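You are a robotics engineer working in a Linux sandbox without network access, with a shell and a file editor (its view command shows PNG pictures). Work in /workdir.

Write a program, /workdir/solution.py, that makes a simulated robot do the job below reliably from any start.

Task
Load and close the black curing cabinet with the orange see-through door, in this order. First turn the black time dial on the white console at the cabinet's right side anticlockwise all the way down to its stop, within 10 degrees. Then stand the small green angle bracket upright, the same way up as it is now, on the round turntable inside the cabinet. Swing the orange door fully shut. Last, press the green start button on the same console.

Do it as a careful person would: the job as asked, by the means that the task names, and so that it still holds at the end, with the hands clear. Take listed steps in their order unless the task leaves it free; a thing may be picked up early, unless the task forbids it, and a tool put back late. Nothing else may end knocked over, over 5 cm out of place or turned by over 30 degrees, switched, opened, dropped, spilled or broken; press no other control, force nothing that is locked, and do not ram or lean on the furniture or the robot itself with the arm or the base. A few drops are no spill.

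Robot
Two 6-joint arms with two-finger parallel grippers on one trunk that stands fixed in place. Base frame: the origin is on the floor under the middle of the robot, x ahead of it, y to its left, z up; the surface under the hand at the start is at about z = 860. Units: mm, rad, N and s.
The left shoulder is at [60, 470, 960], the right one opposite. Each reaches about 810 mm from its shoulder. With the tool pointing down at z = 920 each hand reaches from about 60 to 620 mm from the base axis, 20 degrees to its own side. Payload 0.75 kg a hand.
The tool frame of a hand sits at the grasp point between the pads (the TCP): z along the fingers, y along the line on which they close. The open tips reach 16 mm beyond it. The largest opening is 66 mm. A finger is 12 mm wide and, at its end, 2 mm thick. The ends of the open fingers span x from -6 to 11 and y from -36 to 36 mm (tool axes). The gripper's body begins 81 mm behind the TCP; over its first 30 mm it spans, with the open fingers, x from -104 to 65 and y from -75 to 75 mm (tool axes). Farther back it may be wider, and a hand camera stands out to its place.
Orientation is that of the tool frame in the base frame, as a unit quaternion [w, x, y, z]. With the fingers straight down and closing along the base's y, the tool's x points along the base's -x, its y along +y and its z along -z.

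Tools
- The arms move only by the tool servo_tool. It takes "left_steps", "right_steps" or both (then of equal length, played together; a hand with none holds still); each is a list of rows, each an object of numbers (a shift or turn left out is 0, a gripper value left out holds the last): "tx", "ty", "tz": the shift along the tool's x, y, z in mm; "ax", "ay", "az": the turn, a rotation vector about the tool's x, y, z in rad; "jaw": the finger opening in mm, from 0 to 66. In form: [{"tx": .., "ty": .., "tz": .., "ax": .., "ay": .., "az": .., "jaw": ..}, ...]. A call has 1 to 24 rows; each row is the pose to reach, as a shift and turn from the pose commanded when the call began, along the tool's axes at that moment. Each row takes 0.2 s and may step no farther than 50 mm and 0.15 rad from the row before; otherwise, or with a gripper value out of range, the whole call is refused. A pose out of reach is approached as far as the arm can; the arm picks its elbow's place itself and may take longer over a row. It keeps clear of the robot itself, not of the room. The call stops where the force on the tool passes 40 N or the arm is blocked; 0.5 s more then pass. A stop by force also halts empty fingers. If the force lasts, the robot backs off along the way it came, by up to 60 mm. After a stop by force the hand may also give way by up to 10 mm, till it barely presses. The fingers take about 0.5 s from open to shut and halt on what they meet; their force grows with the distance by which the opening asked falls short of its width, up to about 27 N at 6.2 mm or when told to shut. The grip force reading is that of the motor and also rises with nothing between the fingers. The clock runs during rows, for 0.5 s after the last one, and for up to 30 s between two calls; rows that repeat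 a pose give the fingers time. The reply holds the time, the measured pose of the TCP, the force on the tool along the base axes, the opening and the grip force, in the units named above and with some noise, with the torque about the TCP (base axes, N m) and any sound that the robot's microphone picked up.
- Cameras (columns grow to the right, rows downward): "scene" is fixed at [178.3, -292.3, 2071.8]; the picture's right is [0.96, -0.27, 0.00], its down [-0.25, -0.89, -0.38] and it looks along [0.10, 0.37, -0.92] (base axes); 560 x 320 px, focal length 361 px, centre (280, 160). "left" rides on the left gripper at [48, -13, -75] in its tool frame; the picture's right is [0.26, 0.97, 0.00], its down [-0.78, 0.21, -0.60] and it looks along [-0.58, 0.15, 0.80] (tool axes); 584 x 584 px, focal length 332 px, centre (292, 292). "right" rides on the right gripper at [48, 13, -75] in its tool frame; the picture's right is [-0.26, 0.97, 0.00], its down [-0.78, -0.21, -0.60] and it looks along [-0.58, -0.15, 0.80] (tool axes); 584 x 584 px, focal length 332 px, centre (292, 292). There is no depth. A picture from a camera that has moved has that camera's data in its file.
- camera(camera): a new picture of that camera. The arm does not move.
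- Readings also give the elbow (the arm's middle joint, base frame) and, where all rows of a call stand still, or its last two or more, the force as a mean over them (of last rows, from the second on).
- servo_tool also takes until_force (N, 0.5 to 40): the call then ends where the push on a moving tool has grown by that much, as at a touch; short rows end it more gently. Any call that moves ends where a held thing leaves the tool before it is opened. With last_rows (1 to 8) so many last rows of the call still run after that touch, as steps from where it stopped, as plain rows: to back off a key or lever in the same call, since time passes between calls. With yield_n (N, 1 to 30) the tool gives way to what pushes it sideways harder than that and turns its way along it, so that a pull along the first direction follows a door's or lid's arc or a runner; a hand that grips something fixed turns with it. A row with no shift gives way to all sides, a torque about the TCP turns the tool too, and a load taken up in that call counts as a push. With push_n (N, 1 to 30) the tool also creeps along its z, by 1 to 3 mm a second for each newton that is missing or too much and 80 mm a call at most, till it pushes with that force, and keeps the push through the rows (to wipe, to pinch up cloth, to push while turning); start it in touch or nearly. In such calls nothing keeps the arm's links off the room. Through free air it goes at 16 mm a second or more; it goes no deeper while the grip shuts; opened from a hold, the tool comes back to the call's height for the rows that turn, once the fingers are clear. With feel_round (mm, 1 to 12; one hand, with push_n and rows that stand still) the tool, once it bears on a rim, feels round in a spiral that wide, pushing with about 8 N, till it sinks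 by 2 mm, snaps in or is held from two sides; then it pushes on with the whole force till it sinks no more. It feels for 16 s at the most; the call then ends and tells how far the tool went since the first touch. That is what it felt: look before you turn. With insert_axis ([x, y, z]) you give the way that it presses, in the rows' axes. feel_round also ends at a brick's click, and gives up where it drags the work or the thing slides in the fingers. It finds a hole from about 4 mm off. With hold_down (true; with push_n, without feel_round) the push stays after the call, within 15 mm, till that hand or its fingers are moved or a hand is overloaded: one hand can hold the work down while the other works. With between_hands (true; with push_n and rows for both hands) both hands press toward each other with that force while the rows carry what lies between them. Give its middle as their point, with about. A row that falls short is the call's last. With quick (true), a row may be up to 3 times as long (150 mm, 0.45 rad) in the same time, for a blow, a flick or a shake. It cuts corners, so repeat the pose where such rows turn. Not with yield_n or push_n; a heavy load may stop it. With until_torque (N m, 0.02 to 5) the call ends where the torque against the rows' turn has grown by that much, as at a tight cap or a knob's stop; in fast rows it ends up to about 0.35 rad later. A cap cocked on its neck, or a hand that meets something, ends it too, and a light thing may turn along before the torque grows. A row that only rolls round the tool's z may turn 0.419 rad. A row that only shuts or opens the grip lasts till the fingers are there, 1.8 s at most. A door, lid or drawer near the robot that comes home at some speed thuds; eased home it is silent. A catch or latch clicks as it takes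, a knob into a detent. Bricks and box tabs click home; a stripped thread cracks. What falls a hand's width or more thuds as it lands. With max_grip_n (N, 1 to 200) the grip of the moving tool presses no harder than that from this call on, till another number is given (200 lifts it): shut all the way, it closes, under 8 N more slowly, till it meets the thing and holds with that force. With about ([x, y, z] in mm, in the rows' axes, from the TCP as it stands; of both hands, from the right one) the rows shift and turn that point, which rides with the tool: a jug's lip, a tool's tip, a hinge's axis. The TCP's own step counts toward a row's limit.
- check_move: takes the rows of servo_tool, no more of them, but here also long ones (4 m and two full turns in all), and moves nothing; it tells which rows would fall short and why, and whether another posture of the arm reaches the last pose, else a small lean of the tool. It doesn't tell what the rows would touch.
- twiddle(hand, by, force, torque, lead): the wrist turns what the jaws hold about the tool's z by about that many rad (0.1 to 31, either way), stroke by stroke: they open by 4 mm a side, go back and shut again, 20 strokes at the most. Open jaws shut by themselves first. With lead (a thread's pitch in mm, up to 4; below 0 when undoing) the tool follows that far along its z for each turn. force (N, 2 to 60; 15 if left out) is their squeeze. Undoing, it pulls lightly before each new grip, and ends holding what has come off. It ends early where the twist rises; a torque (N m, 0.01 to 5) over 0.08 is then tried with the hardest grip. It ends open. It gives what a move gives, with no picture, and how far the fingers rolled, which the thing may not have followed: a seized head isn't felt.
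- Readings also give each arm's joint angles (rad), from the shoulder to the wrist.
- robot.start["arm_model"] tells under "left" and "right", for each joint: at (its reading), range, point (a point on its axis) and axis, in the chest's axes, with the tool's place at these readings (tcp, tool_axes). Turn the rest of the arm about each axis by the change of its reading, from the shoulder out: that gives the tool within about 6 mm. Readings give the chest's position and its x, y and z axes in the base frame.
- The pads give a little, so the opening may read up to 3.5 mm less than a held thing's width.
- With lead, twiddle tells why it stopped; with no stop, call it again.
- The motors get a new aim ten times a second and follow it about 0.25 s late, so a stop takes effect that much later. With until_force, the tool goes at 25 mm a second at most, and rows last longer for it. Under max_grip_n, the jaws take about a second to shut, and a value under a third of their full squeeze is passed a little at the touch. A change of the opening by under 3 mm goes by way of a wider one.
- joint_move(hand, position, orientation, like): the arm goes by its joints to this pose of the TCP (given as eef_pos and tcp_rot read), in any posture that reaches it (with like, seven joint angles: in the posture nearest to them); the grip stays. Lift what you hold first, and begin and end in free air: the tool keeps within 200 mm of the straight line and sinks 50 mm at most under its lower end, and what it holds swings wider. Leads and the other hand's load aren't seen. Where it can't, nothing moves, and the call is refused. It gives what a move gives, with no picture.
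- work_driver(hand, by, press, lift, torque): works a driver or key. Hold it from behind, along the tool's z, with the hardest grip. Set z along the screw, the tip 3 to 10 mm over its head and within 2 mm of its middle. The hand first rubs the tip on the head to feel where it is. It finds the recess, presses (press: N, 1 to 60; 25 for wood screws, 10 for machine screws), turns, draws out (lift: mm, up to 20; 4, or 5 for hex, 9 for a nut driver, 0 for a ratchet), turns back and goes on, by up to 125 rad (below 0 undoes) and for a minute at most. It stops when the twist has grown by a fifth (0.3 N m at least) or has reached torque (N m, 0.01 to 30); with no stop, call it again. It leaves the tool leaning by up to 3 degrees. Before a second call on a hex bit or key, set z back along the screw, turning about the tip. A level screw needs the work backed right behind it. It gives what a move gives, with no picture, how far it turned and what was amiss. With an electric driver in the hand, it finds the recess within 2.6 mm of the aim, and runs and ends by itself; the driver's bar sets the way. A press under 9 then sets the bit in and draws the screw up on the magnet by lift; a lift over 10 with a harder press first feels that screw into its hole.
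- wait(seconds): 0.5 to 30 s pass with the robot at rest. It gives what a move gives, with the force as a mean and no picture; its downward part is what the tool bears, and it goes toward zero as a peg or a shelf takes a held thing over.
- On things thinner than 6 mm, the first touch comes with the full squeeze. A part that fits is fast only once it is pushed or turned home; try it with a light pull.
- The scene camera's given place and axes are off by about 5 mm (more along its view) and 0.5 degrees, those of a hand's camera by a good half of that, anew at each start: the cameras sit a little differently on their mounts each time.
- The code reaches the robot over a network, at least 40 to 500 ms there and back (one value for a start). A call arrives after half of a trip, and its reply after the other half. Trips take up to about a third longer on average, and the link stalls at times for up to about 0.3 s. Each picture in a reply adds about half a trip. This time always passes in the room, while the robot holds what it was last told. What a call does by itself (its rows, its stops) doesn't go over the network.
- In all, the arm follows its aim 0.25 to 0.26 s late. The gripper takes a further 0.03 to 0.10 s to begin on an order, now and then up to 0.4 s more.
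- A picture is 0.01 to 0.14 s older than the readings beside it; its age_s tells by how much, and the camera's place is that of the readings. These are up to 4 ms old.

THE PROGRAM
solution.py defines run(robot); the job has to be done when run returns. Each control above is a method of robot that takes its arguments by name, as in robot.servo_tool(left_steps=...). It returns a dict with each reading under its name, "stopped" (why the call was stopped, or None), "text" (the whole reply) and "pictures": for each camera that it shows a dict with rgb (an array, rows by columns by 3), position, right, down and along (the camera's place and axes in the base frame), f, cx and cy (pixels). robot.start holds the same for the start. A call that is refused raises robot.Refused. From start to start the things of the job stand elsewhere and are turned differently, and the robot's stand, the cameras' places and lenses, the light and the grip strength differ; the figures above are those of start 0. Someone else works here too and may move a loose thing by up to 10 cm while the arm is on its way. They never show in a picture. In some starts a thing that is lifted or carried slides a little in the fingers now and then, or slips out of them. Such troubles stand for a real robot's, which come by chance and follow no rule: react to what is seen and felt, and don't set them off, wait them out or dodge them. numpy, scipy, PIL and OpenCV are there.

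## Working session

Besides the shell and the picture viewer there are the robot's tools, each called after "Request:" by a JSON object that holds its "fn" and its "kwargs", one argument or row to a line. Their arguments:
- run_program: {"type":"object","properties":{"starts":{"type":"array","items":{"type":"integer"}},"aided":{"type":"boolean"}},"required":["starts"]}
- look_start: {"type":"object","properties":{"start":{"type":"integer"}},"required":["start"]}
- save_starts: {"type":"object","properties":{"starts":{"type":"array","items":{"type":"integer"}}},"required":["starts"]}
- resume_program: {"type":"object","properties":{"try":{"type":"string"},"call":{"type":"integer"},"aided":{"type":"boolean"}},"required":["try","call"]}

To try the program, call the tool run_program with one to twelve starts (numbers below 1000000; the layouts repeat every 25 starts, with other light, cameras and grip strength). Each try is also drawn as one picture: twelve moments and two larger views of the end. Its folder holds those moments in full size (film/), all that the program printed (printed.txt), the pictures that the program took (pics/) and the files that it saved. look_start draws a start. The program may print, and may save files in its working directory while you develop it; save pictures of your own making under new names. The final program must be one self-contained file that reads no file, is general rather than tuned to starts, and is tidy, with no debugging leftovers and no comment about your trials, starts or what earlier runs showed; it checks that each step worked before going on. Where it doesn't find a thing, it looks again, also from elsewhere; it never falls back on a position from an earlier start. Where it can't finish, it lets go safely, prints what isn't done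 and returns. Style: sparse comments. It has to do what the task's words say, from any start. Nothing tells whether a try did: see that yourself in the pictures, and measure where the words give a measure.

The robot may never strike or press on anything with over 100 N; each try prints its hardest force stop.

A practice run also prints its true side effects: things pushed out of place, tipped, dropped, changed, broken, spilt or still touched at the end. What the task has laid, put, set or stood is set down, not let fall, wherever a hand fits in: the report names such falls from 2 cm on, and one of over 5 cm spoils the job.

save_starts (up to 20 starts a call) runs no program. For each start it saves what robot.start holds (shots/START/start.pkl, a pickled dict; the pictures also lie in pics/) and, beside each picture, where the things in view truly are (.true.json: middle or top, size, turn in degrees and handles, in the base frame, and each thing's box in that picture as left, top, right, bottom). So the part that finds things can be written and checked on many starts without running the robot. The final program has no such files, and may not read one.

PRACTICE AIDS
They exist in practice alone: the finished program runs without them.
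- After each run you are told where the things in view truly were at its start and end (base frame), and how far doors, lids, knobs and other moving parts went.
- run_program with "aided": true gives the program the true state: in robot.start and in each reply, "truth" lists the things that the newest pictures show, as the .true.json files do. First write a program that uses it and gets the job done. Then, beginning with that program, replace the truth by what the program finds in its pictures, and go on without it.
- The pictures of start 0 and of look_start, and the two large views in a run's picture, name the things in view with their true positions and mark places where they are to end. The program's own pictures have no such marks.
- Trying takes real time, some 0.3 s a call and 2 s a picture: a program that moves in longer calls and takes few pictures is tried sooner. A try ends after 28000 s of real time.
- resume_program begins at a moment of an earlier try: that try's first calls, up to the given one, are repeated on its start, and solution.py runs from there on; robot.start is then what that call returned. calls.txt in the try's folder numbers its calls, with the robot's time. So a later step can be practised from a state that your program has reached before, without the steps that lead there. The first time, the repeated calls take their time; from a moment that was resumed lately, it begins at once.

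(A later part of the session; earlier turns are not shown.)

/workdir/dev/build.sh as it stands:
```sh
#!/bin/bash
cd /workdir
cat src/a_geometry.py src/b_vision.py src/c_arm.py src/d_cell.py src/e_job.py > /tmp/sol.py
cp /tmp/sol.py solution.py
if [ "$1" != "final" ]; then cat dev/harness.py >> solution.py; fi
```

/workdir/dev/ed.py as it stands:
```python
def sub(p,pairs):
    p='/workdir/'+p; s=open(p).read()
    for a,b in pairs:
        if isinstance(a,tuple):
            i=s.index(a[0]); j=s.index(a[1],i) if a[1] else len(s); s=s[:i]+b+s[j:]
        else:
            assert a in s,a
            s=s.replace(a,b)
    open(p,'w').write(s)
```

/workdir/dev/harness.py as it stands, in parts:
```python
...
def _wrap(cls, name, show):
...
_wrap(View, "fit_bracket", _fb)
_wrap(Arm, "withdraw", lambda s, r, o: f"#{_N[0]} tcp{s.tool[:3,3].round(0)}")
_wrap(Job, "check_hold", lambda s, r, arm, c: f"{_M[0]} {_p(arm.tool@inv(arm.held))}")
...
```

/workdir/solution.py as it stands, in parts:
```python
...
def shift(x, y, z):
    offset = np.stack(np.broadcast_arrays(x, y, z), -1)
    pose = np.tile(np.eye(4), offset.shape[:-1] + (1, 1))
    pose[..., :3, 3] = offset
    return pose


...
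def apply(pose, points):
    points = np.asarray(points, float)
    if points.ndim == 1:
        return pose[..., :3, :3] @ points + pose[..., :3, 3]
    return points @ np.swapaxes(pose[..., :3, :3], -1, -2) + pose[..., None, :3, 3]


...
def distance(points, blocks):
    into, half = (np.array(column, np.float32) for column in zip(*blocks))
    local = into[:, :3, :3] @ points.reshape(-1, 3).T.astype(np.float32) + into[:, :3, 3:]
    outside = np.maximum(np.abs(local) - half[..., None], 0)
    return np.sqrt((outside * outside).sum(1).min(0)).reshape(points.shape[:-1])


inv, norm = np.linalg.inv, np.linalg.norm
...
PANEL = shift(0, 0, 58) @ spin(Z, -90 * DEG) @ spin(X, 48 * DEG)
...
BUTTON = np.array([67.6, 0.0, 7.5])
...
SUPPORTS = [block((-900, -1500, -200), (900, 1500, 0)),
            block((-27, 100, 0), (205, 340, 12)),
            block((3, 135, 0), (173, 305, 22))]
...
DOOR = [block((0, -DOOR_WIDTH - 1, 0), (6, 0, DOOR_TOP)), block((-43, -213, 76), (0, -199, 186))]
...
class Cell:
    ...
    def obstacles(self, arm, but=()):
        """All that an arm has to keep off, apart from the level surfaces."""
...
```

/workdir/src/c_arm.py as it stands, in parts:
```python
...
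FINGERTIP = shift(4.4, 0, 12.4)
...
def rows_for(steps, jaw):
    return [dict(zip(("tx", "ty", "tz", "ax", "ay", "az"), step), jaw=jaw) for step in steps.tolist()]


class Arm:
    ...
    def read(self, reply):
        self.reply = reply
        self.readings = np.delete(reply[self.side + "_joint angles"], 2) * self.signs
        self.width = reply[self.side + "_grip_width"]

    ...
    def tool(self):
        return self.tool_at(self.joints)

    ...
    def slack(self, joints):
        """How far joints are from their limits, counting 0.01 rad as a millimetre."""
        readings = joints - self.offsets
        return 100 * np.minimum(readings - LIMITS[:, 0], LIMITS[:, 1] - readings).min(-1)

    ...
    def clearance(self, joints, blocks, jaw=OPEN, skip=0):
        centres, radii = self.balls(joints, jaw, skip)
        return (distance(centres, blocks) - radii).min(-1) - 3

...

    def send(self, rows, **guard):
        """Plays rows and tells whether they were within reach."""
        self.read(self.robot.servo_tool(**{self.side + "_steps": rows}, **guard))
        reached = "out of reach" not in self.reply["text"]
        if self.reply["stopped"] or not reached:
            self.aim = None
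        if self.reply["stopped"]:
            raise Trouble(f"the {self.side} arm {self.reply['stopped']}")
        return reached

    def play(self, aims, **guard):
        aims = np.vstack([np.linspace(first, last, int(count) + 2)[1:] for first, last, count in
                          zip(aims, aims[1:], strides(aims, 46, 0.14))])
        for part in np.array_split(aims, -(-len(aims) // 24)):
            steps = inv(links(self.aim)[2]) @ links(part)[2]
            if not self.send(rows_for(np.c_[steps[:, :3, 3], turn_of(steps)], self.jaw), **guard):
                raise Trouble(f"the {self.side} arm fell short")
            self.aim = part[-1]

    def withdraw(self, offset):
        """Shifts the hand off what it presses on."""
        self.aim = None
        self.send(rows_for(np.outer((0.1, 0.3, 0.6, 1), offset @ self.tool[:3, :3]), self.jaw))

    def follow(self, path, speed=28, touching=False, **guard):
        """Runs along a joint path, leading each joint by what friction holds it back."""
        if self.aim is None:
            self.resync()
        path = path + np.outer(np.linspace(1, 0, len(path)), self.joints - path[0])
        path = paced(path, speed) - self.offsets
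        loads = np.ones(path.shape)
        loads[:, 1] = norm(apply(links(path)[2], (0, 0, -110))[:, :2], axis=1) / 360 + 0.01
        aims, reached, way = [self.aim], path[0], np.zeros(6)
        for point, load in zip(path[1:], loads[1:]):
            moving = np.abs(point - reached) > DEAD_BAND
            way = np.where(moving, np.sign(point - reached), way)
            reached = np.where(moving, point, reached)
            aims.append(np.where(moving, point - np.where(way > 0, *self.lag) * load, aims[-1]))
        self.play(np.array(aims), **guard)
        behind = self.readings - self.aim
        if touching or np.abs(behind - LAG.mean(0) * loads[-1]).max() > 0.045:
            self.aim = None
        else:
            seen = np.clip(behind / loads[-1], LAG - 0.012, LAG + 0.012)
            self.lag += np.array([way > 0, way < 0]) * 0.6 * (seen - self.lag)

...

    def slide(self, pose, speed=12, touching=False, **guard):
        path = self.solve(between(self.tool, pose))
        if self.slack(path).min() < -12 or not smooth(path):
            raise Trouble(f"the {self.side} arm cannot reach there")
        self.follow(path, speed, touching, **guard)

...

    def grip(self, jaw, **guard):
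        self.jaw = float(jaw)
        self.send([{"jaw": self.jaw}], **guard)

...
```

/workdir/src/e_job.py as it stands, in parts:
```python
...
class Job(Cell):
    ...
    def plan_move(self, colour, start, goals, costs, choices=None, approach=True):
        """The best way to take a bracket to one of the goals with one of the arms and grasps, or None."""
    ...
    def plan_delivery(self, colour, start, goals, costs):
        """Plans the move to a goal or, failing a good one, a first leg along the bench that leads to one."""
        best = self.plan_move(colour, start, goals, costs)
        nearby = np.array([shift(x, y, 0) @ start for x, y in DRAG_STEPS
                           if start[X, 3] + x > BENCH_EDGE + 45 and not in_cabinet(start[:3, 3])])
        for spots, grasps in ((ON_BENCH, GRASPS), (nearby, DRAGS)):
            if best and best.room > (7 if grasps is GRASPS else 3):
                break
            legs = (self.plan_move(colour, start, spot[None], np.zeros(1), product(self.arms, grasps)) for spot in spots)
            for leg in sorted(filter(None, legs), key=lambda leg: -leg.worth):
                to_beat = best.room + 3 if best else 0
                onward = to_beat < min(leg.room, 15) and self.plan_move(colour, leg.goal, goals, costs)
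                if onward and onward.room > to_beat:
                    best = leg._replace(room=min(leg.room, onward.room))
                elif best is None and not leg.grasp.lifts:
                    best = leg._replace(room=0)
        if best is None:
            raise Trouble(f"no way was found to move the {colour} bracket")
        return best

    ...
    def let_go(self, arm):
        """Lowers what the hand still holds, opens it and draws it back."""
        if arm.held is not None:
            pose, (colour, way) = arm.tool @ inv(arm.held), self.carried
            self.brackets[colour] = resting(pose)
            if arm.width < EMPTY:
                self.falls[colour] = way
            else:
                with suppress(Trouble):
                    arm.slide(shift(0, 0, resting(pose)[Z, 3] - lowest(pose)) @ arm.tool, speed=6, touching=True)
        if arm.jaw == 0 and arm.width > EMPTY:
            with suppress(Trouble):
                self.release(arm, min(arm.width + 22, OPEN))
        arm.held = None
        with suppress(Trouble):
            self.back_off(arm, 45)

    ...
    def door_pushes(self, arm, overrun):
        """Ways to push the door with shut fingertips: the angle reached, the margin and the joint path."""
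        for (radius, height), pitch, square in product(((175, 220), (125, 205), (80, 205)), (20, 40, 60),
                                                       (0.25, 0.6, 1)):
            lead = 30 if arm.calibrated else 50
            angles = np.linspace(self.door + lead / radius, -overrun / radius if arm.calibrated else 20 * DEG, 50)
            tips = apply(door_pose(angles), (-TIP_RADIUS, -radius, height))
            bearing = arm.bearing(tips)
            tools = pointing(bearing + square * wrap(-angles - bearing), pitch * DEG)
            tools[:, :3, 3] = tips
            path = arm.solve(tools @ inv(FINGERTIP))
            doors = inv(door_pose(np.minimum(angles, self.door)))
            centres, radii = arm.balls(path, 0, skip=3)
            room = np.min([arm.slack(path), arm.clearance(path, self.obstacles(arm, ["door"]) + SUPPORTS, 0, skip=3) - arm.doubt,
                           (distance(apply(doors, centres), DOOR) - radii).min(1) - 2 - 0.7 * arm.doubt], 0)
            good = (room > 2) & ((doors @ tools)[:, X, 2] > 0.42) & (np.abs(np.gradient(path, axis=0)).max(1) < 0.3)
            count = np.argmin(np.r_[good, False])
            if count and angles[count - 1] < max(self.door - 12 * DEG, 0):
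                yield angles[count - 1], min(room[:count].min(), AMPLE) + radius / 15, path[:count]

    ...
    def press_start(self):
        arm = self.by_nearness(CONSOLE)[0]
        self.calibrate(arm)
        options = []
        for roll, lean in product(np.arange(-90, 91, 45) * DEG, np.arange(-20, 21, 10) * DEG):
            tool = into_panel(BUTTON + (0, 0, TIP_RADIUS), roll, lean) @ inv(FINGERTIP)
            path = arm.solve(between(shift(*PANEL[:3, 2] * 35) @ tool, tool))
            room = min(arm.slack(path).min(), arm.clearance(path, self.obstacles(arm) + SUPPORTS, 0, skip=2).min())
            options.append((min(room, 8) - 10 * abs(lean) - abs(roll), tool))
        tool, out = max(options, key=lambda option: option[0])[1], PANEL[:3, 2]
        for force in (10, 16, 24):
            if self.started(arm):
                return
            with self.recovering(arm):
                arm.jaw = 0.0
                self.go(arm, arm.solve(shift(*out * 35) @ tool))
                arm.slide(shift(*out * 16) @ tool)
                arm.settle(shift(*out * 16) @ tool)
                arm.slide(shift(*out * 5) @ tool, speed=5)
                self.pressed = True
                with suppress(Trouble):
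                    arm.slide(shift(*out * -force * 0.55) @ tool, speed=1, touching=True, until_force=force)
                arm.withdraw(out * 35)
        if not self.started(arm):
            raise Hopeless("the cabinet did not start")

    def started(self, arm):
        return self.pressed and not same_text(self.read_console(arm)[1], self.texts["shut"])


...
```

View /workdir/runs/021_start204/film.png

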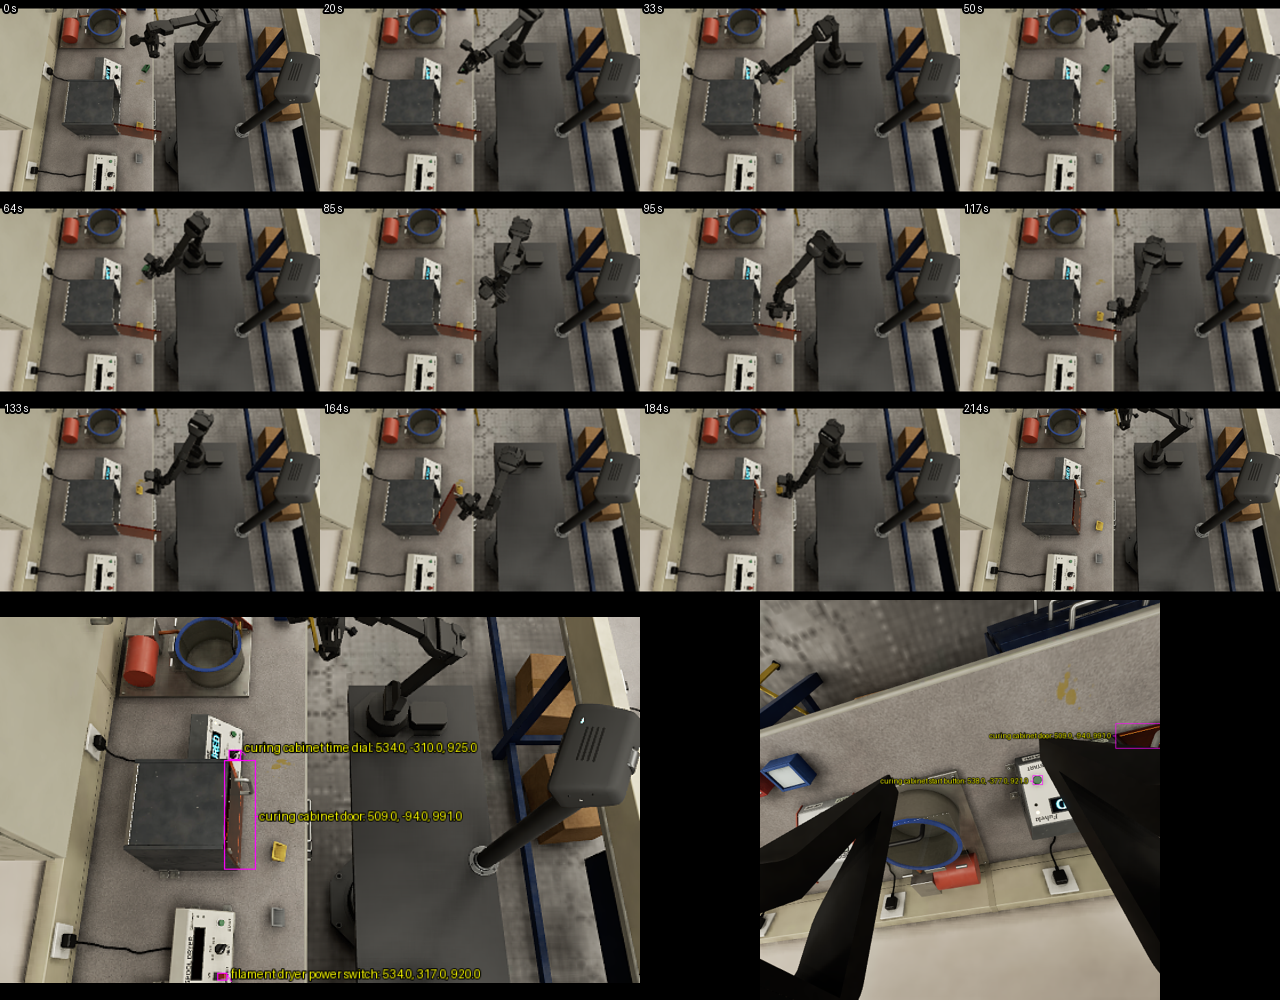

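```bash
cd /workdir && grep -v '^follow\|^resync\|^view' runs/021_start221/log.txt | cut -c1-170 | sed -n 1,200p | grep -v '^learn' | head -110
```

```text
find_console [0.2s] DONE #7
read_console [0.1s] 50.5 hidden0.10
grip [0.0s] #22 r 0 -> 8.9 F33.3
  note #23 servo_tool ['heard: click, click']
grip [0.0s] #24 r 34 -> 34.4 F0.0
read_console [0.1s] -47.2 hidden0.10
turn_dial [1.0s] DONE #28
measure_door [0.2s] 97.5
find_bracket [0.2s] yellow [-143.2  295.4    0.1] h-4.2 tilt0.1 miss0.48
find_bracket [0.1s] green [ -93.5 -269.7   -0.1] h-128.0 tilt0.0 miss0.29
plan_delivery [1.4s] right room0.1 grasp[6] goal[-140.   10.    0.] h180.0 tilt0.0
find_bracket [0.1s] green [ -92.1 -269.1    0.2] h-128.5 tilt0.0 miss0.23
find_bracket [0.1s] green [ -92.7 -269.9    0.5] h-128.6 tilt0.0 miss0.22
grip [0.0s] #48 r 0 -> 49.1 F32.6
check_hold [0.0s] 0.08735304599381008 [-139.9    8.4   12.4] h179.8 tilt0.3
grip [0.0s] #57 r 66.0 -> 65.9 F0.1
find_bracket [0.1s] green [-141.2   12.6    0. ] h179.9 tilt0.0 miss0.21
plan_delivery [1.4s] left room0.1 grasp[4] goal[ 58. 206.  22.] h180.0 tilt0.0
measure_door [0.1s] 99.0
find_bracket [0.1s] green [-139.6   12.8   -0.1] h-179.1 tilt0.0 miss0.25
plan_delivery [1.5s] left room2.3 grasp[4] goal[ 58. 206.  22.] h180.0 tilt0.0
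find_bracket [0.1s] green [-140.6   14.9    0.7] h-179.5 tilt0.0 miss0.24
find_bracket [0.1s] green [-140.8   14.8    1.4] h-179.8 tilt0.1 miss0.40
grip [0.0s] #90 l 0 -> 48.7 F32.7
check_hold [0.0s] 0.17275130563325214 [-89.9 204.   39.8] h179.5 tilt0.8
check_hold [0.0s] 0.027043817271441128 [ 56.1 208.4  36.1] h180.0 tilt0.3
grip [0.0s] #101 l 66.0 -> 65.8 F0.1
find_bracket [0.1s] green [ 57.  208.   23.4] h-175.9 tilt0.0 miss0.48
load_bracket [7.1s] DONE #102
measure_door [0.2s] 99.0
find_bracket [0.2s] yellow [-148.5  303.8    0.2] h-5.2 tilt0.1 miss0.48
find_bracket [0.2s] yellow [-148.6  303.7    0.1] h-5.2 tilt0.1 miss0.48
plan_delivery [0.6s] left room20.0 grasp[16] goal[-148.6  238.7    0. ] h-5.2 tilt0.0
find_bracket [0.2s] yellow [-148.4  304.4    0.6] h-4.5 tilt0.1 miss0.45
find_bracket [0.2s] yellow [-148.1  304.1    1. ] h-4.8 tilt0.1 miss0.46
grip [0.0s] #121 l 0 -> 35.6 F7.5
find_bracket [0.1s] yellow [-147.2  239.2    0.3] h-5.5 tilt0.1 miss0.40
plan_delivery [0.0s] left room20.0 grasp[0] goal[-140.   65.    0.] h0.0 tilt0.0
find_bracket [0.2s] yellow [-145.8  240.3    1.1] h-5.4 tilt0.0 miss0.38
find_bracket [0.1s] yellow [-146.   240.1    1.5] h-5.4 tilt0.0 miss0.43
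grip [0.0s] #136 l 0 -> 49.0 F33.0
check_hold [0.0s] 0.19189264293445638 [-141.    66.8   13.3] h-0.6 tilt1.7
grip [0.0s] #145 l 66.0 -> 65.6 F0.0
find_bracket [0.2s] yellow [-141.1   64.9    0.8] h-0.2 tilt0.0 miss0.28
read_console [0.2s] -47.2 hidden0.12
  note #154 servo_tool ['heard: click']
measure_door [0.1s] 0.0
read_console [0.2s] -47.2 hidden0.11
corr 0.16
shut_door [3.2s] DONE #161
find_bracket [0.1s] yellow [-141.7   64.1    0.2] h-0.9 tilt0.0 miss0.30
plan_delivery [0.0s] left room16.9 grasp[1] goal[-148.1  304.1    0. ] h-4.8 tilt0.0
find_bracket [0.1s] yellow [-141.4   65.     0.6] h-0.2 tilt0.0 miss0.26
find_bracket [0.2s] yellow [-141.7   64.8    1.3] h-0.3 tilt0.0 miss0.37
grip [0.0s] #173 l 0 -> 48.8 F33.2
check_hold [0.0s] 0.2238081974459144 [-146.3  304.    13.5] h-5.2 tilt1.0
grip [0.0s] #183 l 66.0 -> 66.2 F0.1
find_bracket [0.2s] yellow [-149.2  304.2    0.7] h-3.4 tilt0.0 miss0.34
put_back [0.9s] DONE #184
  note #192 servo_tool ['heard: click, click, click, click']
  !follow: Trouble the right arm stopped in row 9 (right hand): the force on the tool passed its limit at 40 N (the readings are from after the stop); the commanded pose 
  note #193 servo_tool ['heard: click, click, click, click']
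withdraw [0.0s] #193 tcp[-38. -69.  84.]
read_console [0.2s] -47.2 hidden0.13
corr 0.44
press_start [0.3s] DONE #196
```

```bash
cd /workdir && grep -n '' runs/021_start221/log.txt | sed -n '/#9[0-9] /,/#103 /p' | cut -c1-200 | head -30;  grep -n '' runs/021_start221/log.txt | sed -n '/#15[2-9] /,/#160 /p' | cut -c1-200 | head -16; cat runs/021_start221/printed.txt
```

```text
117:grip [0.0s] #90 l 0 -> 48.7 F32.7
118:follow [0.0s] #91 l t156.9 tcp[-96. 204.  65.] e[-2.1 -2.1  1.8] 0.5d F[ 13 -13  -4] w48.7 q[ -76   51  152   95   67 -140]  
119:view [0.0s] #92 left share0 dm[-1.  -2.5 -1.1]
120:check_hold [0.0s] 0.17275130563325214 [-89.9 204.   39.8] h179.5 tilt0.8
121:follow [0.0s] #93 l t159.5 tcp[ 49. 209.  62.] e[-1.7  3.3  0.2] 0.3d F[-24  15  -1] w48.7 q[-58  95  74  59  80 -86]  
122:view [0.0s] #94 left share0 dm[-1.  -2.5 -1.1]
123:check_hold [0.0s] 0.027043817271441128 [ 56.1 208.4  36.1] h180.0 tilt0.3
124:follow [0.0s] #95 l t161.1 tcp[ 49. 209.  51.] e[-1.1  3.  -3.4] 1.4d F[-20  12   2] w48.7 q[-58  97  72  60  82 -86]  
125:follow [0.0s] #96 l t161.9 tcp[ 49. 207.  50.] e[ 0.2 -1.8  1. ] 0.5d F[ 8 -5  7] w48.7 q[-59  98  72  61  81 -86]  
126:resync [0.0s] left
127:follow [0.0s] #99 l t166.2 tcp[ 50. 209.  68.] e[ 0.6  0.8 12.5] 0.9d F[-3  3 -6] w65.8 q[-59  95  71  60  83 -85]  
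128:follow [0.0s] #100 l t168.1 tcp[-19. 209.  63.] e[ 1.3  0.4 -4.5] 0.6d F[ 18 -14  -3] w65.8 q[ -66   70  119   79   70 -115]  
129:grip [0.0s] #101 l 66.0 -> 65.8 F0.1
130:view [0.0s] #102 left share0 dm[-1.  -2.5 -1.1]
131:find_bracket [0.1s] green [ 57.  208.   23.4] h-175.9 tilt0.0 miss0.48
132:load_bracket [7.1s] DONE #102
133:follow [0.0s] #104 l t176.2 tcp[-220.  463.  355.] e[-0.6  1.3 -2.7] 0.7d F[14 -2 10] w65.8 q[ -5   8  96 -25 198 100]  
134:view [0.0s] #105 left share0 dm[-1.  -2.5 -1.1]
135:measure_door [0.2s] 99.0
136:follow [0.0s] #106 l t179.4 tcp[-193.  274.  262.] e[0.6 0.2 2.2] 1.1d F[-13  11  -9] w65.8 q[-69  45  75  29 195 152]  
137:view [0.0s] #107 left share0 dm[-1.  -2.5 -1.1]
138:follow [0.0s] #108 l t180.9 tcp[-164.  291.  203.] e[-3.   2.  -7.4] 1.5d F[ 1 -2  5] w65.8 q[-62  49  89  26 182 147]  
139:view [0.0s] #109 left share0 dm[-1.  -2.5 -1.1]
140:find_bracket [0.2s] yellow [-148.5  303.8    0.2] h-5.2 tilt0.1 miss0.48
141:follow [0.0s] #110 l t182.2 tcp[-163.  290.  214.] e[-0.7  1.5  4.1] 0.6d F[ 1  0 -7] w65.8 q[-63  47  88  27 181 149]  
142:view [0.0s] #111 left share0 dm[-1.  -2.5 -1.1]
143:find_bracket [0.2s] yellow [-148.6  303.7    0.1] h-5.2 tilt0.1 miss0.48
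144:plan_delivery [0.6s] left room20.0 grasp[16] goal[-148.6  238.7    0. ] h-5.2 tilt0.0
145:follow [0.0s] #112 l t185.1 tcp[-151.  257.   82.] e[ 1.3 -1.4 -4.5] 0.1d F[-17  16  -3] w65.8 q[-70  77  85  36 177  99]  
146:view [0.0s] #113 left share0 dm[-1.  -2.5 -1.1]
192:follow [0.0s] #152 l t251.1 tcp[-146.  398.  215.] e[ 2.   2.3 -1.7] 0.5d F[-16   0  -3] w0.0 q[  2  49 107 -83 190 183]  
193:  note #154 servo_tool ['heard: click']
194:follow [0.0s] #154 l t258.0 tcp[-49. 216. 216.] e[-5.2  2.9 -0.3] 1.2d F[-30  21  -4] w0.0 q[-69  50 104  65  99 -91] T 
195:resync [0.0s] left
196:follow [0.0s] #156 l t260.4 tcp[-93. 218. 237.] e[-0.4  2.7  4.2] 0.3d F[ 16 -14   5] w0.0 q[-75  36 120  69 102 -98]  
197:follow [0.0s] #157 l t262.3 tcp[-253.  200.  268.] e[2.2 0.5 0.4] 0.3d F[  9 -13   4] w66.1 q[-105    6  148   71  123 -117]  
198:view [0.0s] #158 left share0 dm[-1.  -2.5 -1.1]
199:measure_door [0.1s] 0.0
200:follow [0.0s] #159 l t266.3 tcp[-392.  529.  358.] e[-1.2  0.6 -1.1] 0.6d F[ 7 -1  9] w66.1 q[  1 -51 151  -1 200   2]  
201:follow [0.0s] #160 r t271.4 tcp[-73.  -7. 164.] e[ 1.7 -0.4 -1.2] 0.1d F[-16 -18  -5] w65.9 q[ 83  68  86 -59 105  90]  
Trying again: the left arm cannot reach there.
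```

```bash
cd /workdir && grep -n '' runs/021_start221/log.txt | sed -n '150,172p' | cut -c1-170; grep -n '' runs/021_start221/log.txt | sed -n '44,72p' | cut -c1-170
```

```text
150:follow [0.0s] #116 l t188.6 tcp[-150.  274.   55.] e[0.9 0.4 0.7] 0.4d F[ 21 -17   0] w65.8 q[-67  73 100  35 165  96]  
151:view [0.0s] #117 left share0 dm[-1.  -2.5 -1.1]
152:find_bracket [0.2s] yellow [-148.1  304.1    1. ] h-4.8 tilt0.1 miss0.46
153:follow [0.0s] #118 l t190.1 tcp[-150.  280.   44.] e[0.3 0.4 2. ] 0.5d F[ 19 -16  -1] w55.9 q[-67  73 104  37 161  96]  
154:follow [0.0s] #119 l t190.9 tcp[-150.  279.   40.] e[ 0.1 -0.  -1.6] 0.3d F[ 20 -16  -2] w55.9 q[-67  73 106  36 160  96]  
155:follow [0.0s] #120 l t192.4 tcp[-150.  290.   18.] e[-0.9 -0.1 -0.1] 0.5d F[ 4 -5  9] w55.9 q[-65  73 113  36 153  94]  
156:grip [0.0s] #121 l 0 -> 35.6 F7.5
157:follow [0.0s] #122 l t197.6 tcp[-147.  226.   18.] e[2.3 0.6 1.1] 0.4d F[-15  17   2] w35.8 q[-74  93  76  35 172  92] T 
158:resync [0.0s] left
159:follow [0.0s] #125 l t201.2 tcp[-144.  222.   28.] e[ 2.7 -2.8  4.7] 1.0d F[ 16 -15  -3] w56.0 q[-74  94  71  35 174  93]  
160:follow [0.0s] #126 l t202.3 tcp[-142.  220.   37.] e[ 1.7 -1.8  4.4] 0.9d F[ 6 -4 -6] w56.0 q[-74  93  68  35 176  93]  
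161:follow [0.0s] #127 l t204.0 tcp[-157.  217.  150.] e[-0.3 -2.3 -0.4] 0.3d F[-1 -1 -8] w65.9 q[-72  76  60  25 187 124]  
162:view [0.0s] #128 left share0 dm[-1.  -2.5 -1.1]
163:find_bracket [0.1s] yellow [-147.2  239.2    0.3] h-5.5 tilt0.1 miss0.40
164:plan_delivery [0.0s] left room20.0 grasp[0] goal[-140.   65.    0.] h0.0 tilt0.0
165:follow [0.0s] #129 l t209.3 tcp[-199.  242.   78.] e[-1.3 -1.8  3.2] 0.2d F[  9 -11  -3] w65.9 q[ -85   19  200  111   59 -160]  
166:view [0.0s] #130 left share0 dm[-1.  -2.5 -1.1]
167:find_bracket [0.2s] yellow [-145.8  240.3    1.1] h-5.4 tilt0.0 miss0.38
168:follow [0.0s] #131 l t211.3 tcp[-172.  245.   47.] e[-0.9  2.5 -3.9] 0.3d F[-10   8   4] w65.9 q[ -79   29  196  120   53 -167]  
169:follow [0.0s] #132 l t212.2 tcp[-172.  243.   50.] e[-0.6  0.3 -0.6] 0.1d F[ 0  1 -9] w65.9 q[ -80   29  195  119   54 -167]  
170:view [0.0s] #133 left share0 dm[-1.  -2.5 -1.1]
171:find_bracket [0.1s] yellow [-146.   240.1    1.5] h-5.4 tilt0.0 miss0.43
172:follow [0.0s] #134 l t213.6 tcp[-160.  242.   39.] e[ 1.4  0.4 -1.4] 0.2d F[-10   8   3] w65.9 q[ -78   34  192  123   52 -169]  
44:measure_door [0.2s] 97.5
45:follow [0.0s] #32 l t54.1 tcp[-193.  272.  261.] e[-0.4  0.6  0.9] 0.3d F[-17  15 -13] w66.1 q[-70  46  74  28 197 152]  
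46:view [0.1s] #33 left share0 dm[-1.  -2.5 -1.2]
47:follow [0.0s] #34 l t55.7 tcp[-157.  282.  210.] e[-0.6  2.1 -0.3] 0.5d F[ 2 -2  7] w66.1 q[-63  51  83  26 183 149]  
48:view [0.1s] #35 left share0 dm[-1.  -2.5 -1.2]
49:find_bracket [0.2s] yellow [-143.2  295.4    0.1] h-4.2 tilt0.1 miss0.48
50:follow [0.0s] #36 l t61.8 tcp[-387.  529.  361.] e[-0.9  2.3  3.1] 0.5d F[ 7 -1 11] w66.1 q[  2 -50 149   0 200   1]  
51:follow [0.0s] #37 r t65.5 tcp[-104. -273.  148.] e[ 1.7  0.9 -0. ] 0.6d F[-19  -6  -6] w65.8 q[ 29  47 109   0 158 -27]  
52:view [0.0s] #38 right share0 dm[ 0.   0.7 -5.5]
53:find_bracket [0.1s] green [ -93.5 -269.7   -0.1] h-128.0 tilt0.0 miss0.29
54:plan_delivery [1.4s] right room0.1 grasp[6] goal[-140.   10.    0.] h180.0 tilt0.0
55:follow [0.0s] #39 r t69.2 tcp[-117. -302.   92.] e[-0.9 -3.   0.1] 0.8d F[18  1 -1] w65.8 q[ 12  24 169  37  93 -97]  
56:view [0.0s] #40 right share0 dm[ 0.   0.7 -5.5]
57:find_bracket [0.1s] green [ -92.1 -269.1    0.2] h-128.5 tilt0.0 miss0.23
58:follow [0.0s] #41 r t71.0 tcp[-108. -287.   56.] e[-1.9 -0.3 -3.6] 0.3d F[1 0 5] w65.8 q[ 15  31 171  40  83 -99]  
59:follow [0.0s] #42 r t71.9 tcp[-106. -285.   58.] e[-0.5  1.4 -1.5] 0.5d F[-13  -3   0] w65.8 q[ 15  32 170  41  84 -98]  
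60:follow [0.0s] #43 r t72.8 tcp[-105. -286.   61.] e[1.3 0.5 1.7] 0.4d F[ 1  1 -9] w65.8 q[ 15  31 170  40  84 -98]  
61:follow [0.0s] #44 r t73.6 tcp[-113. -288.   52.] e[-7.  -1.3 -7.2] 1.2d F[4 0 5] w65.8 q[ 15  31 172  39  84 -98]  
62:view [0.0s] #45 right share0 dm[ 0.   0.7 -5.5]
63:find_bracket [0.1s] green [ -92.7 -269.9    0.5] h-128.6 tilt0.0 miss0.22
64:follow [0.0s] #46 r t75.1 tcp[-104. -283.   46.] e[-0.6  0.1 -0.5] 1.1d F[-14  -3   1] w65.8 q[ 15  34 171  41  80 -97]  
65:follow [0.0s] #47 r t76.6 tcp[ -95. -275.   24.] e[ 1.2 -1.   0.8] 0.4d F[-15  -4   2] w65.8 q[  17   40  169   43   76 -100]  
66:grip [0.0s] #48 r 0 -> 49.1 F32.6
67:follow [0.0s] #49 r t82.0 tcp[-144.    8.   35.] e[ 0.5 -1.7 -2.6] 0.3d F[-14 -18  -2] w49.1 q[ 88  77 100 -37 112 100]  
68:view [0.0s] #50 right share0 dm[ 0.   0.7 -5.5]
69:check_hold [0.0s] 0.08735304599381008 [-139.9    8.4   12.4] h179.8 tilt0.3
70:follow [0.0s] #51 r t83.4 tcp[-144.   13.   29.] e[0.  2.7 0.4] 0.7d F[-11 -15   1] w49.1 q[ 89  79  99 -37 110 102]  
71:follow [0.0s] #52 r t84.4 tcp[-145.   13.   23.] e[-0.5  0.7 -0.9] 0.6d F[4 6 8] w49.1 q[ 89  79 100 -37 108 102]  
72:resync [0.0s] right
```

```bash
cd /workdir && cp -r src /tmp/src_bak_021 && python - <<'EOF'
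import sys; sys.path.insert(0,'dev')
from ed import sub
sub('src/c_arm.py',[
(('    def withdraw(self, offset):','    def follow('),'''    def press(self, way, depth):
        """Pushes a millimetre at a time, till just past a click or by depth at most, and draws back."""
        step = np.r_[way @ self.tool[:3, :3], 0, 0, 0]
        self.aim = None
        with suppress(Trouble):
            for _ in range(depth):
                clicked = "click" in self.reply["text"]
                self.send(rows_for(step[None], self.jaw))
                if clicked:
                    break
        self.send(rows_for(np.outer((-3, -10, -22, -38), step), self.jaw))

'''),
('''    def send(self, rows, **guard):''','''    def send(self, rows, **options):'''),
('''rows}, **guard))''','''rows}, **options))'''),
('''    def play(self, aims, **guard):''','''    def play(self, aims):'''),
('''self.jaw), **guard):''','''self.jaw)):'''),
('''    def follow(self, path, speed=28, touching=False, **guard):''','''    def follow(self, path, speed=28, touching=False):'''),
('''self.play(np.array(aims), **guard)''','''self.play(np.array(aims))'''),
('''    def slide(self, pose, speed=12, touching=False, **guard):''','''    def slide(self, pose, speed=12, touching=False):'''),
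('''self.follow(path, speed, touching, **guard)''','''self.follow(path, speed, touching)'''),
('''    def grip(self, jaw, **guard):''','''    def grip(self, jaw, **options):'''),
('''self.jaw}], **guard)''','''self.jaw}], **options)'''),
])
sub('src/e_job.py',[
('for force in (10, 16, 24):','for depth in (16, 20, 24):'),
(('                with suppress(Trouble):\n                    arm.slide(shift(*out * -force','        if not self.started(arm):'),'                arm.press(-out, depth)\n'),
('''            legs = (self.plan_move(colour, start, spot[None], np.zeros(1), product(self.arms, grasps)) for spot in spots)
''','''            choices = list(product(self.arms, grasps))
            legs = (self.plan_move(colour, start, spot[None], np.zeros(1), choices) for spot in spots)
'''),
('''            room = np.min([arm.slack(path), arm.clearance(path, self.obstacles(arm, ["door"]) + SUPPORTS, 0, skip=3) - arm.doubt,
                           (distance(apply(doors, centres), DOOR) - radii).min(1) - 2 - 0.7 * arm.doubt], 0)
''','''            off_room = arm.clearance(path, self.obstacles(arm, ["door"]) + SUPPORTS, 0, skip=3) - arm.doubt
            off_door = (distance(apply(doors, centres), DOOR) - radii).min(1) - 2 - 0.7 * arm.doubt
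            room = np.min([arm.slack(path), off_room, off_door], 0)
'''),
])
sub('dev/harness.py',[('_wrap(Arm, "withdraw", lambda s, r, o:','_wrap(Arm, "send", lambda s, r, rows, **k: f"#{_N[0]} d{apply(inv(PANEL), (s.tool@FINGERTIP)[:3,3])-BUTTON} F{np.dot(s.reply[s.side+\'_ft_force\'], PANEL[:3,2]):.0f}" if len(rows)==1 and "tx" in rows[0] and _J[0].pressed else None)\n_wrap(Arm, "press", lambda s, r, *o:')])
EOF
grep -n guard src/*.py; bash dev/build.sh; python -c "import ast;ast.parse(open('solution.py').read())"; sed -n '/def press_start/,/def started/p' src/e_job.py; awk 'length>120{print FILENAME": "FNR": "length}' src/*.py
```

```text
    def press_start(self):
        arm = self.by_nearness(CONSOLE)[0]
        self.calibrate(arm)
        options = []
        for roll, lean in product(np.arange(-90, 91, 45) * DEG, np.arange(-20, 21, 10) * DEG):
            tool = into_panel(BUTTON + (0, 0, TIP_RADIUS), roll, lean) @ inv(FINGERTIP)
            path = arm.solve(between(shift(*PANEL[:3, 2] * 35) @ tool, tool))
            room = min(arm.slack(path).min(), arm.clearance(path, self.obstacles(arm) + SUPPORTS, 0, skip=2).min())
            options.append((min(room, 8) - 10 * abs(lean) - abs(roll), tool))
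        tool, out = max(options, key=lambda option: option[0])[1], PANEL[:3, 2]
        for depth in (16, 20, 24):
            if self.started(arm):
                return
            with self.recovering(arm):
                arm.jaw = 0.0
                self.go(arm, arm.solve(shift(*out * 35) @ tool))
                arm.slide(shift(*out * 16) @ tool)
                arm.settle(shift(*out * 16) @ tool)
                arm.slide(shift(*out * 5) @ tool, speed=5)
                self.pressed = True
                arm.press(-out, depth)
        if not self.started(arm):
            raise Hopeless("the cabinet did not start")

    def started(self, arm):
```

Request:
{"fn": "run_program", "kwargs": {
  "starts": [210,211,246,229,227,219]
}}

```text
start 210: the program ran to its end; ended at 177 s after 97 calls; force stops 0; side effects: none; picture: runs/022_start210/film.png
truly, at the start (base frame, mm): curing cabinet time dial middle [484.0, -210.0, 925.0], turned to 100.0 degrees (shut 0.0, open 100.0); resin bracket middle [369.0, -230.0, 878.0], turned -162.0 degrees; curing cabinet turntable plate top [580.0, 10.0, 882.0], turned -90.0 degrees; curing cabinet door middle [336.0, 146.0, 991.0], turned to 100.0 degrees (shut 0.0, open 105.0); curing cabinet start button middle [488.0, -277.0, 921.0], slid to -0.0 (shut 0.0, open 3.0); curing cabinet power switch middle [486.0, -143.0, 931.0], turned to 44.0 degrees (shut 0.0, open 44.0); curing cabinet turntable middle [580.0, 10.0, 878.0], turned to 0.0 degrees (shut 0.0, open 360.0); vacuum chamber lid middle [571.0, -570.0, 977.0], turned to -0.0 degrees (shut 0.0, open 92.0)
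truly, at the end (base frame, mm): curing cabinet time dial middle [484.0, -210.0, 925.0], turned to -0.0 degrees (shut 0.0, open 100.0); curing cabinet turntable plate top [580.0, 10.0, 882.0], turned 61.0 degrees; curing cabinet door middle [459.0, 6.0, 991.0], turned to -0.0 degrees (shut 0.0, open 105.0); curing cabinet start button middle [488.0, -277.0, 921.0], slid to -0.0 (shut 0.0, open 3.0); resin bracket middle [345.0, 443.0, 878.0], turned -88.0 degrees; filament dryer heat dial middle [491.0, 350.0, 921.0], turned to -0.0 degrees (shut 0.0, open 100.0); filament spool middle [355.0, 670.0, 885.0], turned -90.0 degrees; vacuum chamber lid middle [571.0, -570.0, 977.0], turned to -0.0 degrees (shut 0.0, open 92.0); resin bracket middle [345.0, 263.0, 878.0], turned -95.0 degrees; filament dryer start button middle [494.0, 283.0, 917.0], slid to -0.0 (shut 0.0, open 3.0); filament dryer lid middle [577.0, 565.0, 951.0], turned to -0.0 degrees (shut 0.0, open 92.0)
truly, parts that move: curing cabinet time dial turns from 0 (shut) to 100 (open) degrees: 100 at the start, -0 to 100 on the way, -0 at the end; curing cabinet door turns from 0 (shut) to 105 (open) degrees: 100 at the start, -0 to 100 on the way, -0 at the end; curing cabinet start button slides from 0 (shut) to 3 (open) mm: -0 at the start, -0 to 2.7 on the way, -0 at the end; curing cabinet power switch turns from 0 (shut) to 44 (open) degrees: 44 at the start, 44 to 44 on the way, 44 at the end; curing cabinet turntable turns from 0 (shut) to 360 (open) degrees: 0 at the start, -1.6 to 151.3 on the way, 151.3 at the end; vacuum chamber lid turns from 0 (shut) to 92 (open) degrees: -0 at the start, -0 to -0 on the way, -0 at the end; filament dryer lid turns from 0 (shut) to 92 (open) degrees: -0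 at the start, -0 to -0 on the way, -0 at the end; filament dryer start button slides from 0 (shut) to 3 (open) mm: -0 at the start, -0 to -0 on the way, -0 at the end

start 211: the program ran to its end; ended at 167 s after 95 calls; force stops 0; side effects: none; picture: runs/022_start211/film.png
truly, at the start (base frame, mm): curing cabinet time dial middle [534.0, -260.0, 925.0], turned to 100.0 degrees (shut 0.0, open 100.0); resin bracket middle [383.0, -336.0, 878.0], turned -20.0 degrees; curing cabinet door middle [386.0, 96.0, 991.0], turned to 100.0 degrees (shut 0.0, open 105.0); curing cabinet start button middle [538.0, -327.0, 921.0], slid to -0.0 (shut 0.0, open 3.0); resin bracket middle [395.0, 396.0, 878.0], turned -88.0 degrees; filament spool middle [405.0, 620.0, 885.0], turned -90.0 degrees; filament dryer lid middle [627.0, 515.0, 951.0], turned to -0.0 degrees (shut 0.0, open 92.0); filament dryer heat dial middle [541.0, 300.0, 921.0], turned to -0.0 degrees (shut 0.0, open 100.0); filament dryer start button middle [544.0, 233.0, 917.0], slid to -0.0 (shut 0.0, open 3.0); resin bracket middle [395.0, 216.0, 878.0], turned -95.0 degrees; filament printer stop button middle [507.0, 767.0, 927.0], slid to -0.0 (shut 0.0, open 3.0); filament printer start button middle [507.0, 830.0, 927.0], slid to -0.0 (shut 0.0, open 3.0); vacuum chamber lid middle [621.0, -620.0, 977.0], turned to -0.0 degrees (shut 0.0, open 92.0)
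truly, at the end (base frame, mm): curing cabinet time dial middle [534.0, -260.0, 925.0], turned to -0.0 degrees (shut 0.0, open 100.0); curing cabinet door middle [509.0, -44.0, 991.0], turned to -0.0 degrees (shut 0.0, open 105.0); resin bracket middle [395.0, 396.0, 878.0], turned -88.0 degrees; filament spool middle [405.0, 620.0, 885.0], turned -90.0 degrees; filament dryer heat dial middle [541.0, 300.0, 921.0], turned to -0.0 degrees (shut 0.0, open 100.0)
truly, parts that move: curing cabinet time dial turns from 0 (shut) to 100 (open) degrees: 100 at the start, -0 to 100 on the way, -0 at the end; curing cabinet door turns from 0 (shut) to 105 (open) degrees: 100 at the start, -0 to 100 on the way, -0 at the end; curing cabinet start button slides from 0 (shut) to 3 (open) mm: -0 at the start, -0 to 2.8 on the way, -0 at the end; filament dryer lid turns from 0 (shut) to 92 (open) degrees: -0 at the start, -0 to -0 on the way, -0 at the end; filament dryer heat dial turns from 0 (shut) to 100 (open) degrees: -0 at the start, -0 to -0 on the way, -0 at the end; filament dryer start button slides from 0 (shut) to 3 (open) mm: -0 at the start, -0 to -0 on the way, -0 at the end; filament printer stop button slides from 0 (shut) to 3 (open) mm: -0 at the start, -0 to -0 on the way, -0 at the end; filament printer start button slides from 0 (shut) to 3 (open) mm: -0 at the start, -0 to -0 on the way, -0 at the end

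start 246: the program ran to its end; ended at 362 s after 221 calls; force stops 0; side effects: none; picture: runs/022_start246/film.png
truly, at the start (base frame, mm): curing cabinet time dial middle [634.0, -60.0, 925.0], turned to 100.0 degrees (shut 0.0, open 100.0); resin bracket middle [547.0, -330.0, 878.0], turned 142.0 degrees; curing cabinet turntable plate top [730.0, 160.0, 882.0], turned -90.0 degrees; curing cabinet door middle [486.0, 296.0, 991.0], turned to 100.0 degrees (shut 0.0, open 105.0); curing cabinet start button middle [638.0, -127.0, 921.0], slid to -0.0 (shut 0.0, open 3.0); resin bracket middle [495.0, 244.0, 878.0], turned -95.0 degrees; curing cabinet power switch middle [636.0, 7.0, 931.0], turned to 44.0 degrees (shut 0.0, open 44.0)
truly, at the end (base frame, mm): curing cabinet time dial middle [634.0, -60.0, 925.0], turned to 1.2 degrees (shut 0.0, open 100.0); curing cabinet door middle [609.0, 156.0, 991.0], turned to -0.0 degrees (shut 0.0, open 105.0); resin bracket middle [495.0, 424.0, 878.0], turned -88.0 degrees; silicone mould middle [500.0, -630.0, 879.0], turned -90.0 degrees
truly, parts that move: curing cabinet time dial turns from 0 (shut) to 100 (open) degrees: 100 at the start, -0 to 100 on the way, 1.2 at the end; curing cabinet door turns from 0 (shut) to 105 (open) degrees: 100 at the start, -0 to 100 on the way, -0 at the end; curing cabinet start button slides from 0 (shut) to 3 (open) mm: -0 at the start, -0 to 2.6 on the way, -0 at the end; curing cabinet power switch turns from 0 (shut) to 44 (open) degrees: 44 at the start, 44 to 44 on the way, 44 at the end; vacuum chamber lid turns from 0 (shut) to 92 (open) degrees: -0 at the start, -0 to -0 on the way, -0 at the end; curing cabinet turntable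 turns from 0 (shut) to 360 (open) degrees: 0 at the start, -0.3 to 153.5 on the way, 153.5 at the end; print bench motor mount drawer slides from 0 (shut) to 328 (open) mm: 0 at the start, 0 to 0 on the way, 0 at the end; vacuum chamber vent dial turns from 0 (shut) to 90 (open) degrees: 90 at the start, 90 to 90 on the way, 90 at the end
Trying again: the left arm cannot reach there.

start 229: the program ran to its end; ended at 247 s after 146 calls; force stops 0; side effects: none; picture: runs/022_start229/film.png
truly, at the start (base frame, mm): curing cabinet time dial middle [534.0, -310.0, 925.0], turned to 100.0 degrees (shut 0.0, open 100.0); resin bracket middle [366.0, -395.0, 878.0], turned 58.0 degrees; curing cabinet door middle [386.0, 46.0, 991.0], turned to 100.0 degrees (shut 0.0, open 105.0); curing cabinet start button middle [538.0, -377.0, 921.0], slid to -0.0 (shut 0.0, open 3.0); filament spool middle [405.0, 570.0, 885.0], turned -90.0 degrees; filament dryer power switch middle [534.0, 317.0, 920.0], turned to -0.0 degrees (shut 0.0, open 44.0); filament dryer lid middle [627.0, 465.0, 951.0], turned to -0.0 degrees (shut 0.0, open 92.0); filament dryer heat dial middle [541.0, 250.0, 921.0], turned to -0.0 degrees (shut 0.0, open 100.0); filament printer stop button middle [507.0, 717.0, 927.0], slid to -0.0 (shut 0.0, open 3.0); curing cabinet power switch middle [536.0, -243.0, 931.0], turned to 44.0 degrees (shut 0.0, open 44.0); filament printer start button middle [507.0, 780.0, 927.0], slid to -0.0 (shut 0.0, open 3.0); resin bracket middle [395.0, 164.0, 878.0], turned -88.0 degrees; resin bracket middle [395.0, -16.0, 878.0], turned -95.0 degrees
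truly, at the end (base frame, mm): curing cabinet time dial middle [534.0, -310.0, 925.0], turned to -0.0 degrees (shut 0.0, open 100.0); curing cabinet door middle [509.0, -94.0, 991.0], turned to -0.0 degrees (shut 0.0, open 105.0); curing cabinet start button middle [538.0, -377.0, 921.0], slid to -0.0 (shut 0.0, open 3.0); filament spool middle [405.0, 570.0, 885.0], turned -90.0 degrees; filament dryer power switch middle [534.0, 317.0, 920.0], turned to -0.0 degrees (shut 0.0, open 44.0)
truly, parts that move: curing cabinet time dial turns from 0 (shut) to 100 (open) degrees: 100 at the start, -0 to 100 on the way, -0 at the end; curing cabinet door turns from 0 (shut) to 105 (open) degrees: 100 at the start, -0 to 100 on the way, -0 at the end; curing cabinet start button slides from 0 (shut) to 3 (open) mm: -0 at the start, -0 to -0 on the way, -0 at the end; filament dryer power switch turns from 0 (shut) to 44 (open) degrees: -0 at the start, -0 to -0 on the way, -0 at the end; filament dryer lid turns from 0 (shut) to 92 (open) degrees: -0 at the start, -0 to -0 on the way, -0 at the end; filament dryer heat dial turns from 0 (shut) to 100 (open) degrees: -0 at the start, -0 to -0 on the way, -0 at the end; filament printer stop button slides from 0 (shut) to 3 (open) mm: -0 at the start, -0 to -0 on the way, -0 at the end; curing cabinet power switch turns from 0 (shut) to 44 (open) degrees: 44 at the start, 44 to 44 on the way, 44 at the end

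start 227: the program ran to its end; ended at 176 s after 111 calls; force stops 0; side effects: none; picture: runs/022_start227/film.png
truly, at the start (base frame, mm): curing cabinet time dial middle [484.0, -310.0, 925.0], turned to 100.0 degrees (shut 0.0, open 100.0); resin bracket middle [288.0, -285.0, 878.0], turned 157.0 degrees; curing cabinet door middle [336.0, 46.0, 991.0], turned to 100.0 degrees (shut 0.0, open 105.0); curing cabinet start button middle [488.0, -377.0, 921.0], slid to -0.0 (shut 0.0, open 3.0); filament spool middle [355.0, 570.0, 885.0], turned -90.0 degrees; filament dryer lid middle [577.0, 465.0, 951.0], turned to -0.0 degrees (shut 0.0, open 92.0); resin bracket middle [446.0, 300.0, 878.0], turned -88.0 degrees; filament dryer heat dial middle [491.0, 250.0, 921.0], turned to -0.0 degrees (shut 0.0, open 100.0); filament dryer start button middle [494.0, 183.0, 917.0], slid to -0.0 (shut 0.0, open 3.0); vacuum chamber lid middle [571.0, -670.0, 977.0], turned to -0.0 degrees (shut 0.0, open 92.0)
truly, at the end (base frame, mm): curing cabinet time dial middle [484.0, -310.0, 925.0], turned to -0.0 degrees (shut 0.0, open 100.0); curing cabinet door middle [459.0, -94.0, 991.0], turned to -0.0 degrees (shut 0.0, open 105.0); curing cabinet start button middle [488.0, -377.0, 921.0], slid to -0.0 (shut 0.0, open 3.0); filament spool middle [355.0, 570.0, 885.0], turned -90.0 degrees; filament dryer lid middle [577.0, 465.0, 951.0], turned to -0.0 degrees (shut 0.0, open 92.0); resin bracket middle [446.0, 300.0, 878.0], turned -88.0 degrees; filament dryer heat dial middle [491.0, 250.0, 921.0], turned to -0.0 degrees (shut 0.0, open 100.0)
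truly, parts that move: curing cabinet time dial turns from 0 (shut) to 100 (open) degrees: 100 at the start, -0 to 100 on the way, -0 at the end; curing cabinet door turns from 0 (shut) to 105 (open) degrees: 100 at the start, -0 to 100 on the way, -0 at the end; curing cabinet start button slides from 0 (shut) to 3 (open) mm: -0 at the start, -0 to 3 on the way, -0 at the end; filament dryer lid turns from 0 (shut) to 92 (open) degrees: -0 at the start, -0 to -0 on the way, -0 at the end; filament dryer heat dial turns from 0 (shut) to 100 (open) degrees: -0 at the start, -0 to -0 on the way, -0 at the end; filament dryer start button slides from 0 (shut) to 3 (open) mm: -0 at the start, -0 to -0 on the way, -0 at the end; vacuum chamber lid turns from 0 (shut) to 92 (open) degrees: -0 at the start, -0 to -0 on the way, -0 at the end; curing cabinet turntable turns from 0 (shut) to 360 (open) degrees: 0 at the start, -0.7 to 152.3 on the way, 152.3 at the end

start 219: the program ran to its end; ended at 161 s after 92 calls; force stops 0; side effects: none; picture: runs/022_start219/film.png
truly, at the start (base frame, mm): curing cabinet time dial middle [484.0, -310.0, 925.0], turned to 100.0 degrees (shut 0.0, open 100.0); resin bracket middle [405.0, -205.0, 878.0], turned -73.0 degrees; curing cabinet door middle [336.0, 46.0, 991.0], turned to 100.0 degrees (shut 0.0, open 105.0); curing cabinet start button middle [488.0, -377.0, 921.0], slid to -0.0 (shut 0.0, open 3.0); filament spool middle [355.0, 570.0, 885.0], turned -90.0 degrees; resin bracket middle [345.0, 401.0, 878.0], turned -88.0 degrees; filament dryer power switch middle [484.0, 317.0, 920.0], turned to -0.0 degrees (shut 0.0, open 44.0); filament dryer lid middle [577.0, 465.0, 951.0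], turned to -0.0 degrees (shut 0.0, open 92.0); curing cabinet power switch middle [486.0, -243.0, 931.0], turned to 44.0 degrees (shut 0.0, open 44.0); filament dryer heat dial middle [491.0, 250.0, 921.0], turned to -0.0 degrees (shut 0.0, open 100.0); resin bracket middle [345.0, 221.0, 878.0], turned -95.0 degrees
truly, at the end (base frame, mm): curing cabinet time dial middle [484.0, -310.0, 925.0], turned to -0.0 degrees (shut 0.0, open 100.0); curing cabinet door middle [459.0, -94.0, 991.0], turned to -0.0 degrees (shut 0.0, open 105.0); curing cabinet start button middle [488.0, -377.0, 921.0], slid to -0.0 (shut 0.0, open 3.0); filament spool middle [355.0, 570.0, 885.0], turned -90.0 degrees; resin bracket middle [345.0, 401.0, 878.0], turned -88.0 degrees; filament dryer power switch middle [484.0, 317.0, 920.0], turned to -0.0 degrees (shut 0.0, open 44.0); filament dryer lid middle [577.0, 465.0, 951.0], turned to -0.0 degrees (shut 0.0, open 92.0); resin bracket middle [345.0, 221.0, 878.0], turned -95.0 degrees; vacuum chamber lid middle [571.0, -670.0, 977.0], turned to -0.0 degrees (shut 0.0, open 92.0); filament dryer heat dial middle [491.0, 250.0, 921.0], turned to -0.0 degrees (shut 0.0, open 100.0)
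truly, parts that move: curing cabinet time dial turns from 0 (shut) to 100 (open) degrees: 100 at the start, -0 to 100 on the way, -0 at the end; curing cabinet door turns from 0 (shut) to 105 (open) degrees: 100 at the start, -0 to 100 on the way, -0 at the end; curing cabinet start button slides from 0 (shut) to 3 (open) mm: -0 at the start, -0 to 3 on the way, -0 at the end; filament dryer power switch turns from 0 (shut) to 44 (open) degrees: -0 at the start, -0 to -0 on the way, -0 at the end; filament dryer lid turns from 0 (shut) to 92 (open) degrees: -0 at the start, -0 to -0 on the way, -0 at the end; curing cabinet power switch turns from 0 (shut) to 44 (open) degrees: 44 at the start, 44 to 44 on the way, 44 at the end; filament dryer heat dial turns from 0 (shut) to 100 (open) degrees: -0 at the start, -0 to -0 on the way, -0 at the end; curing cabinet turntable turns from 0 (shut) to 360 (open) degrees: 0 at the start, 0 to 152.9 on the way, 152.9 at the end
```

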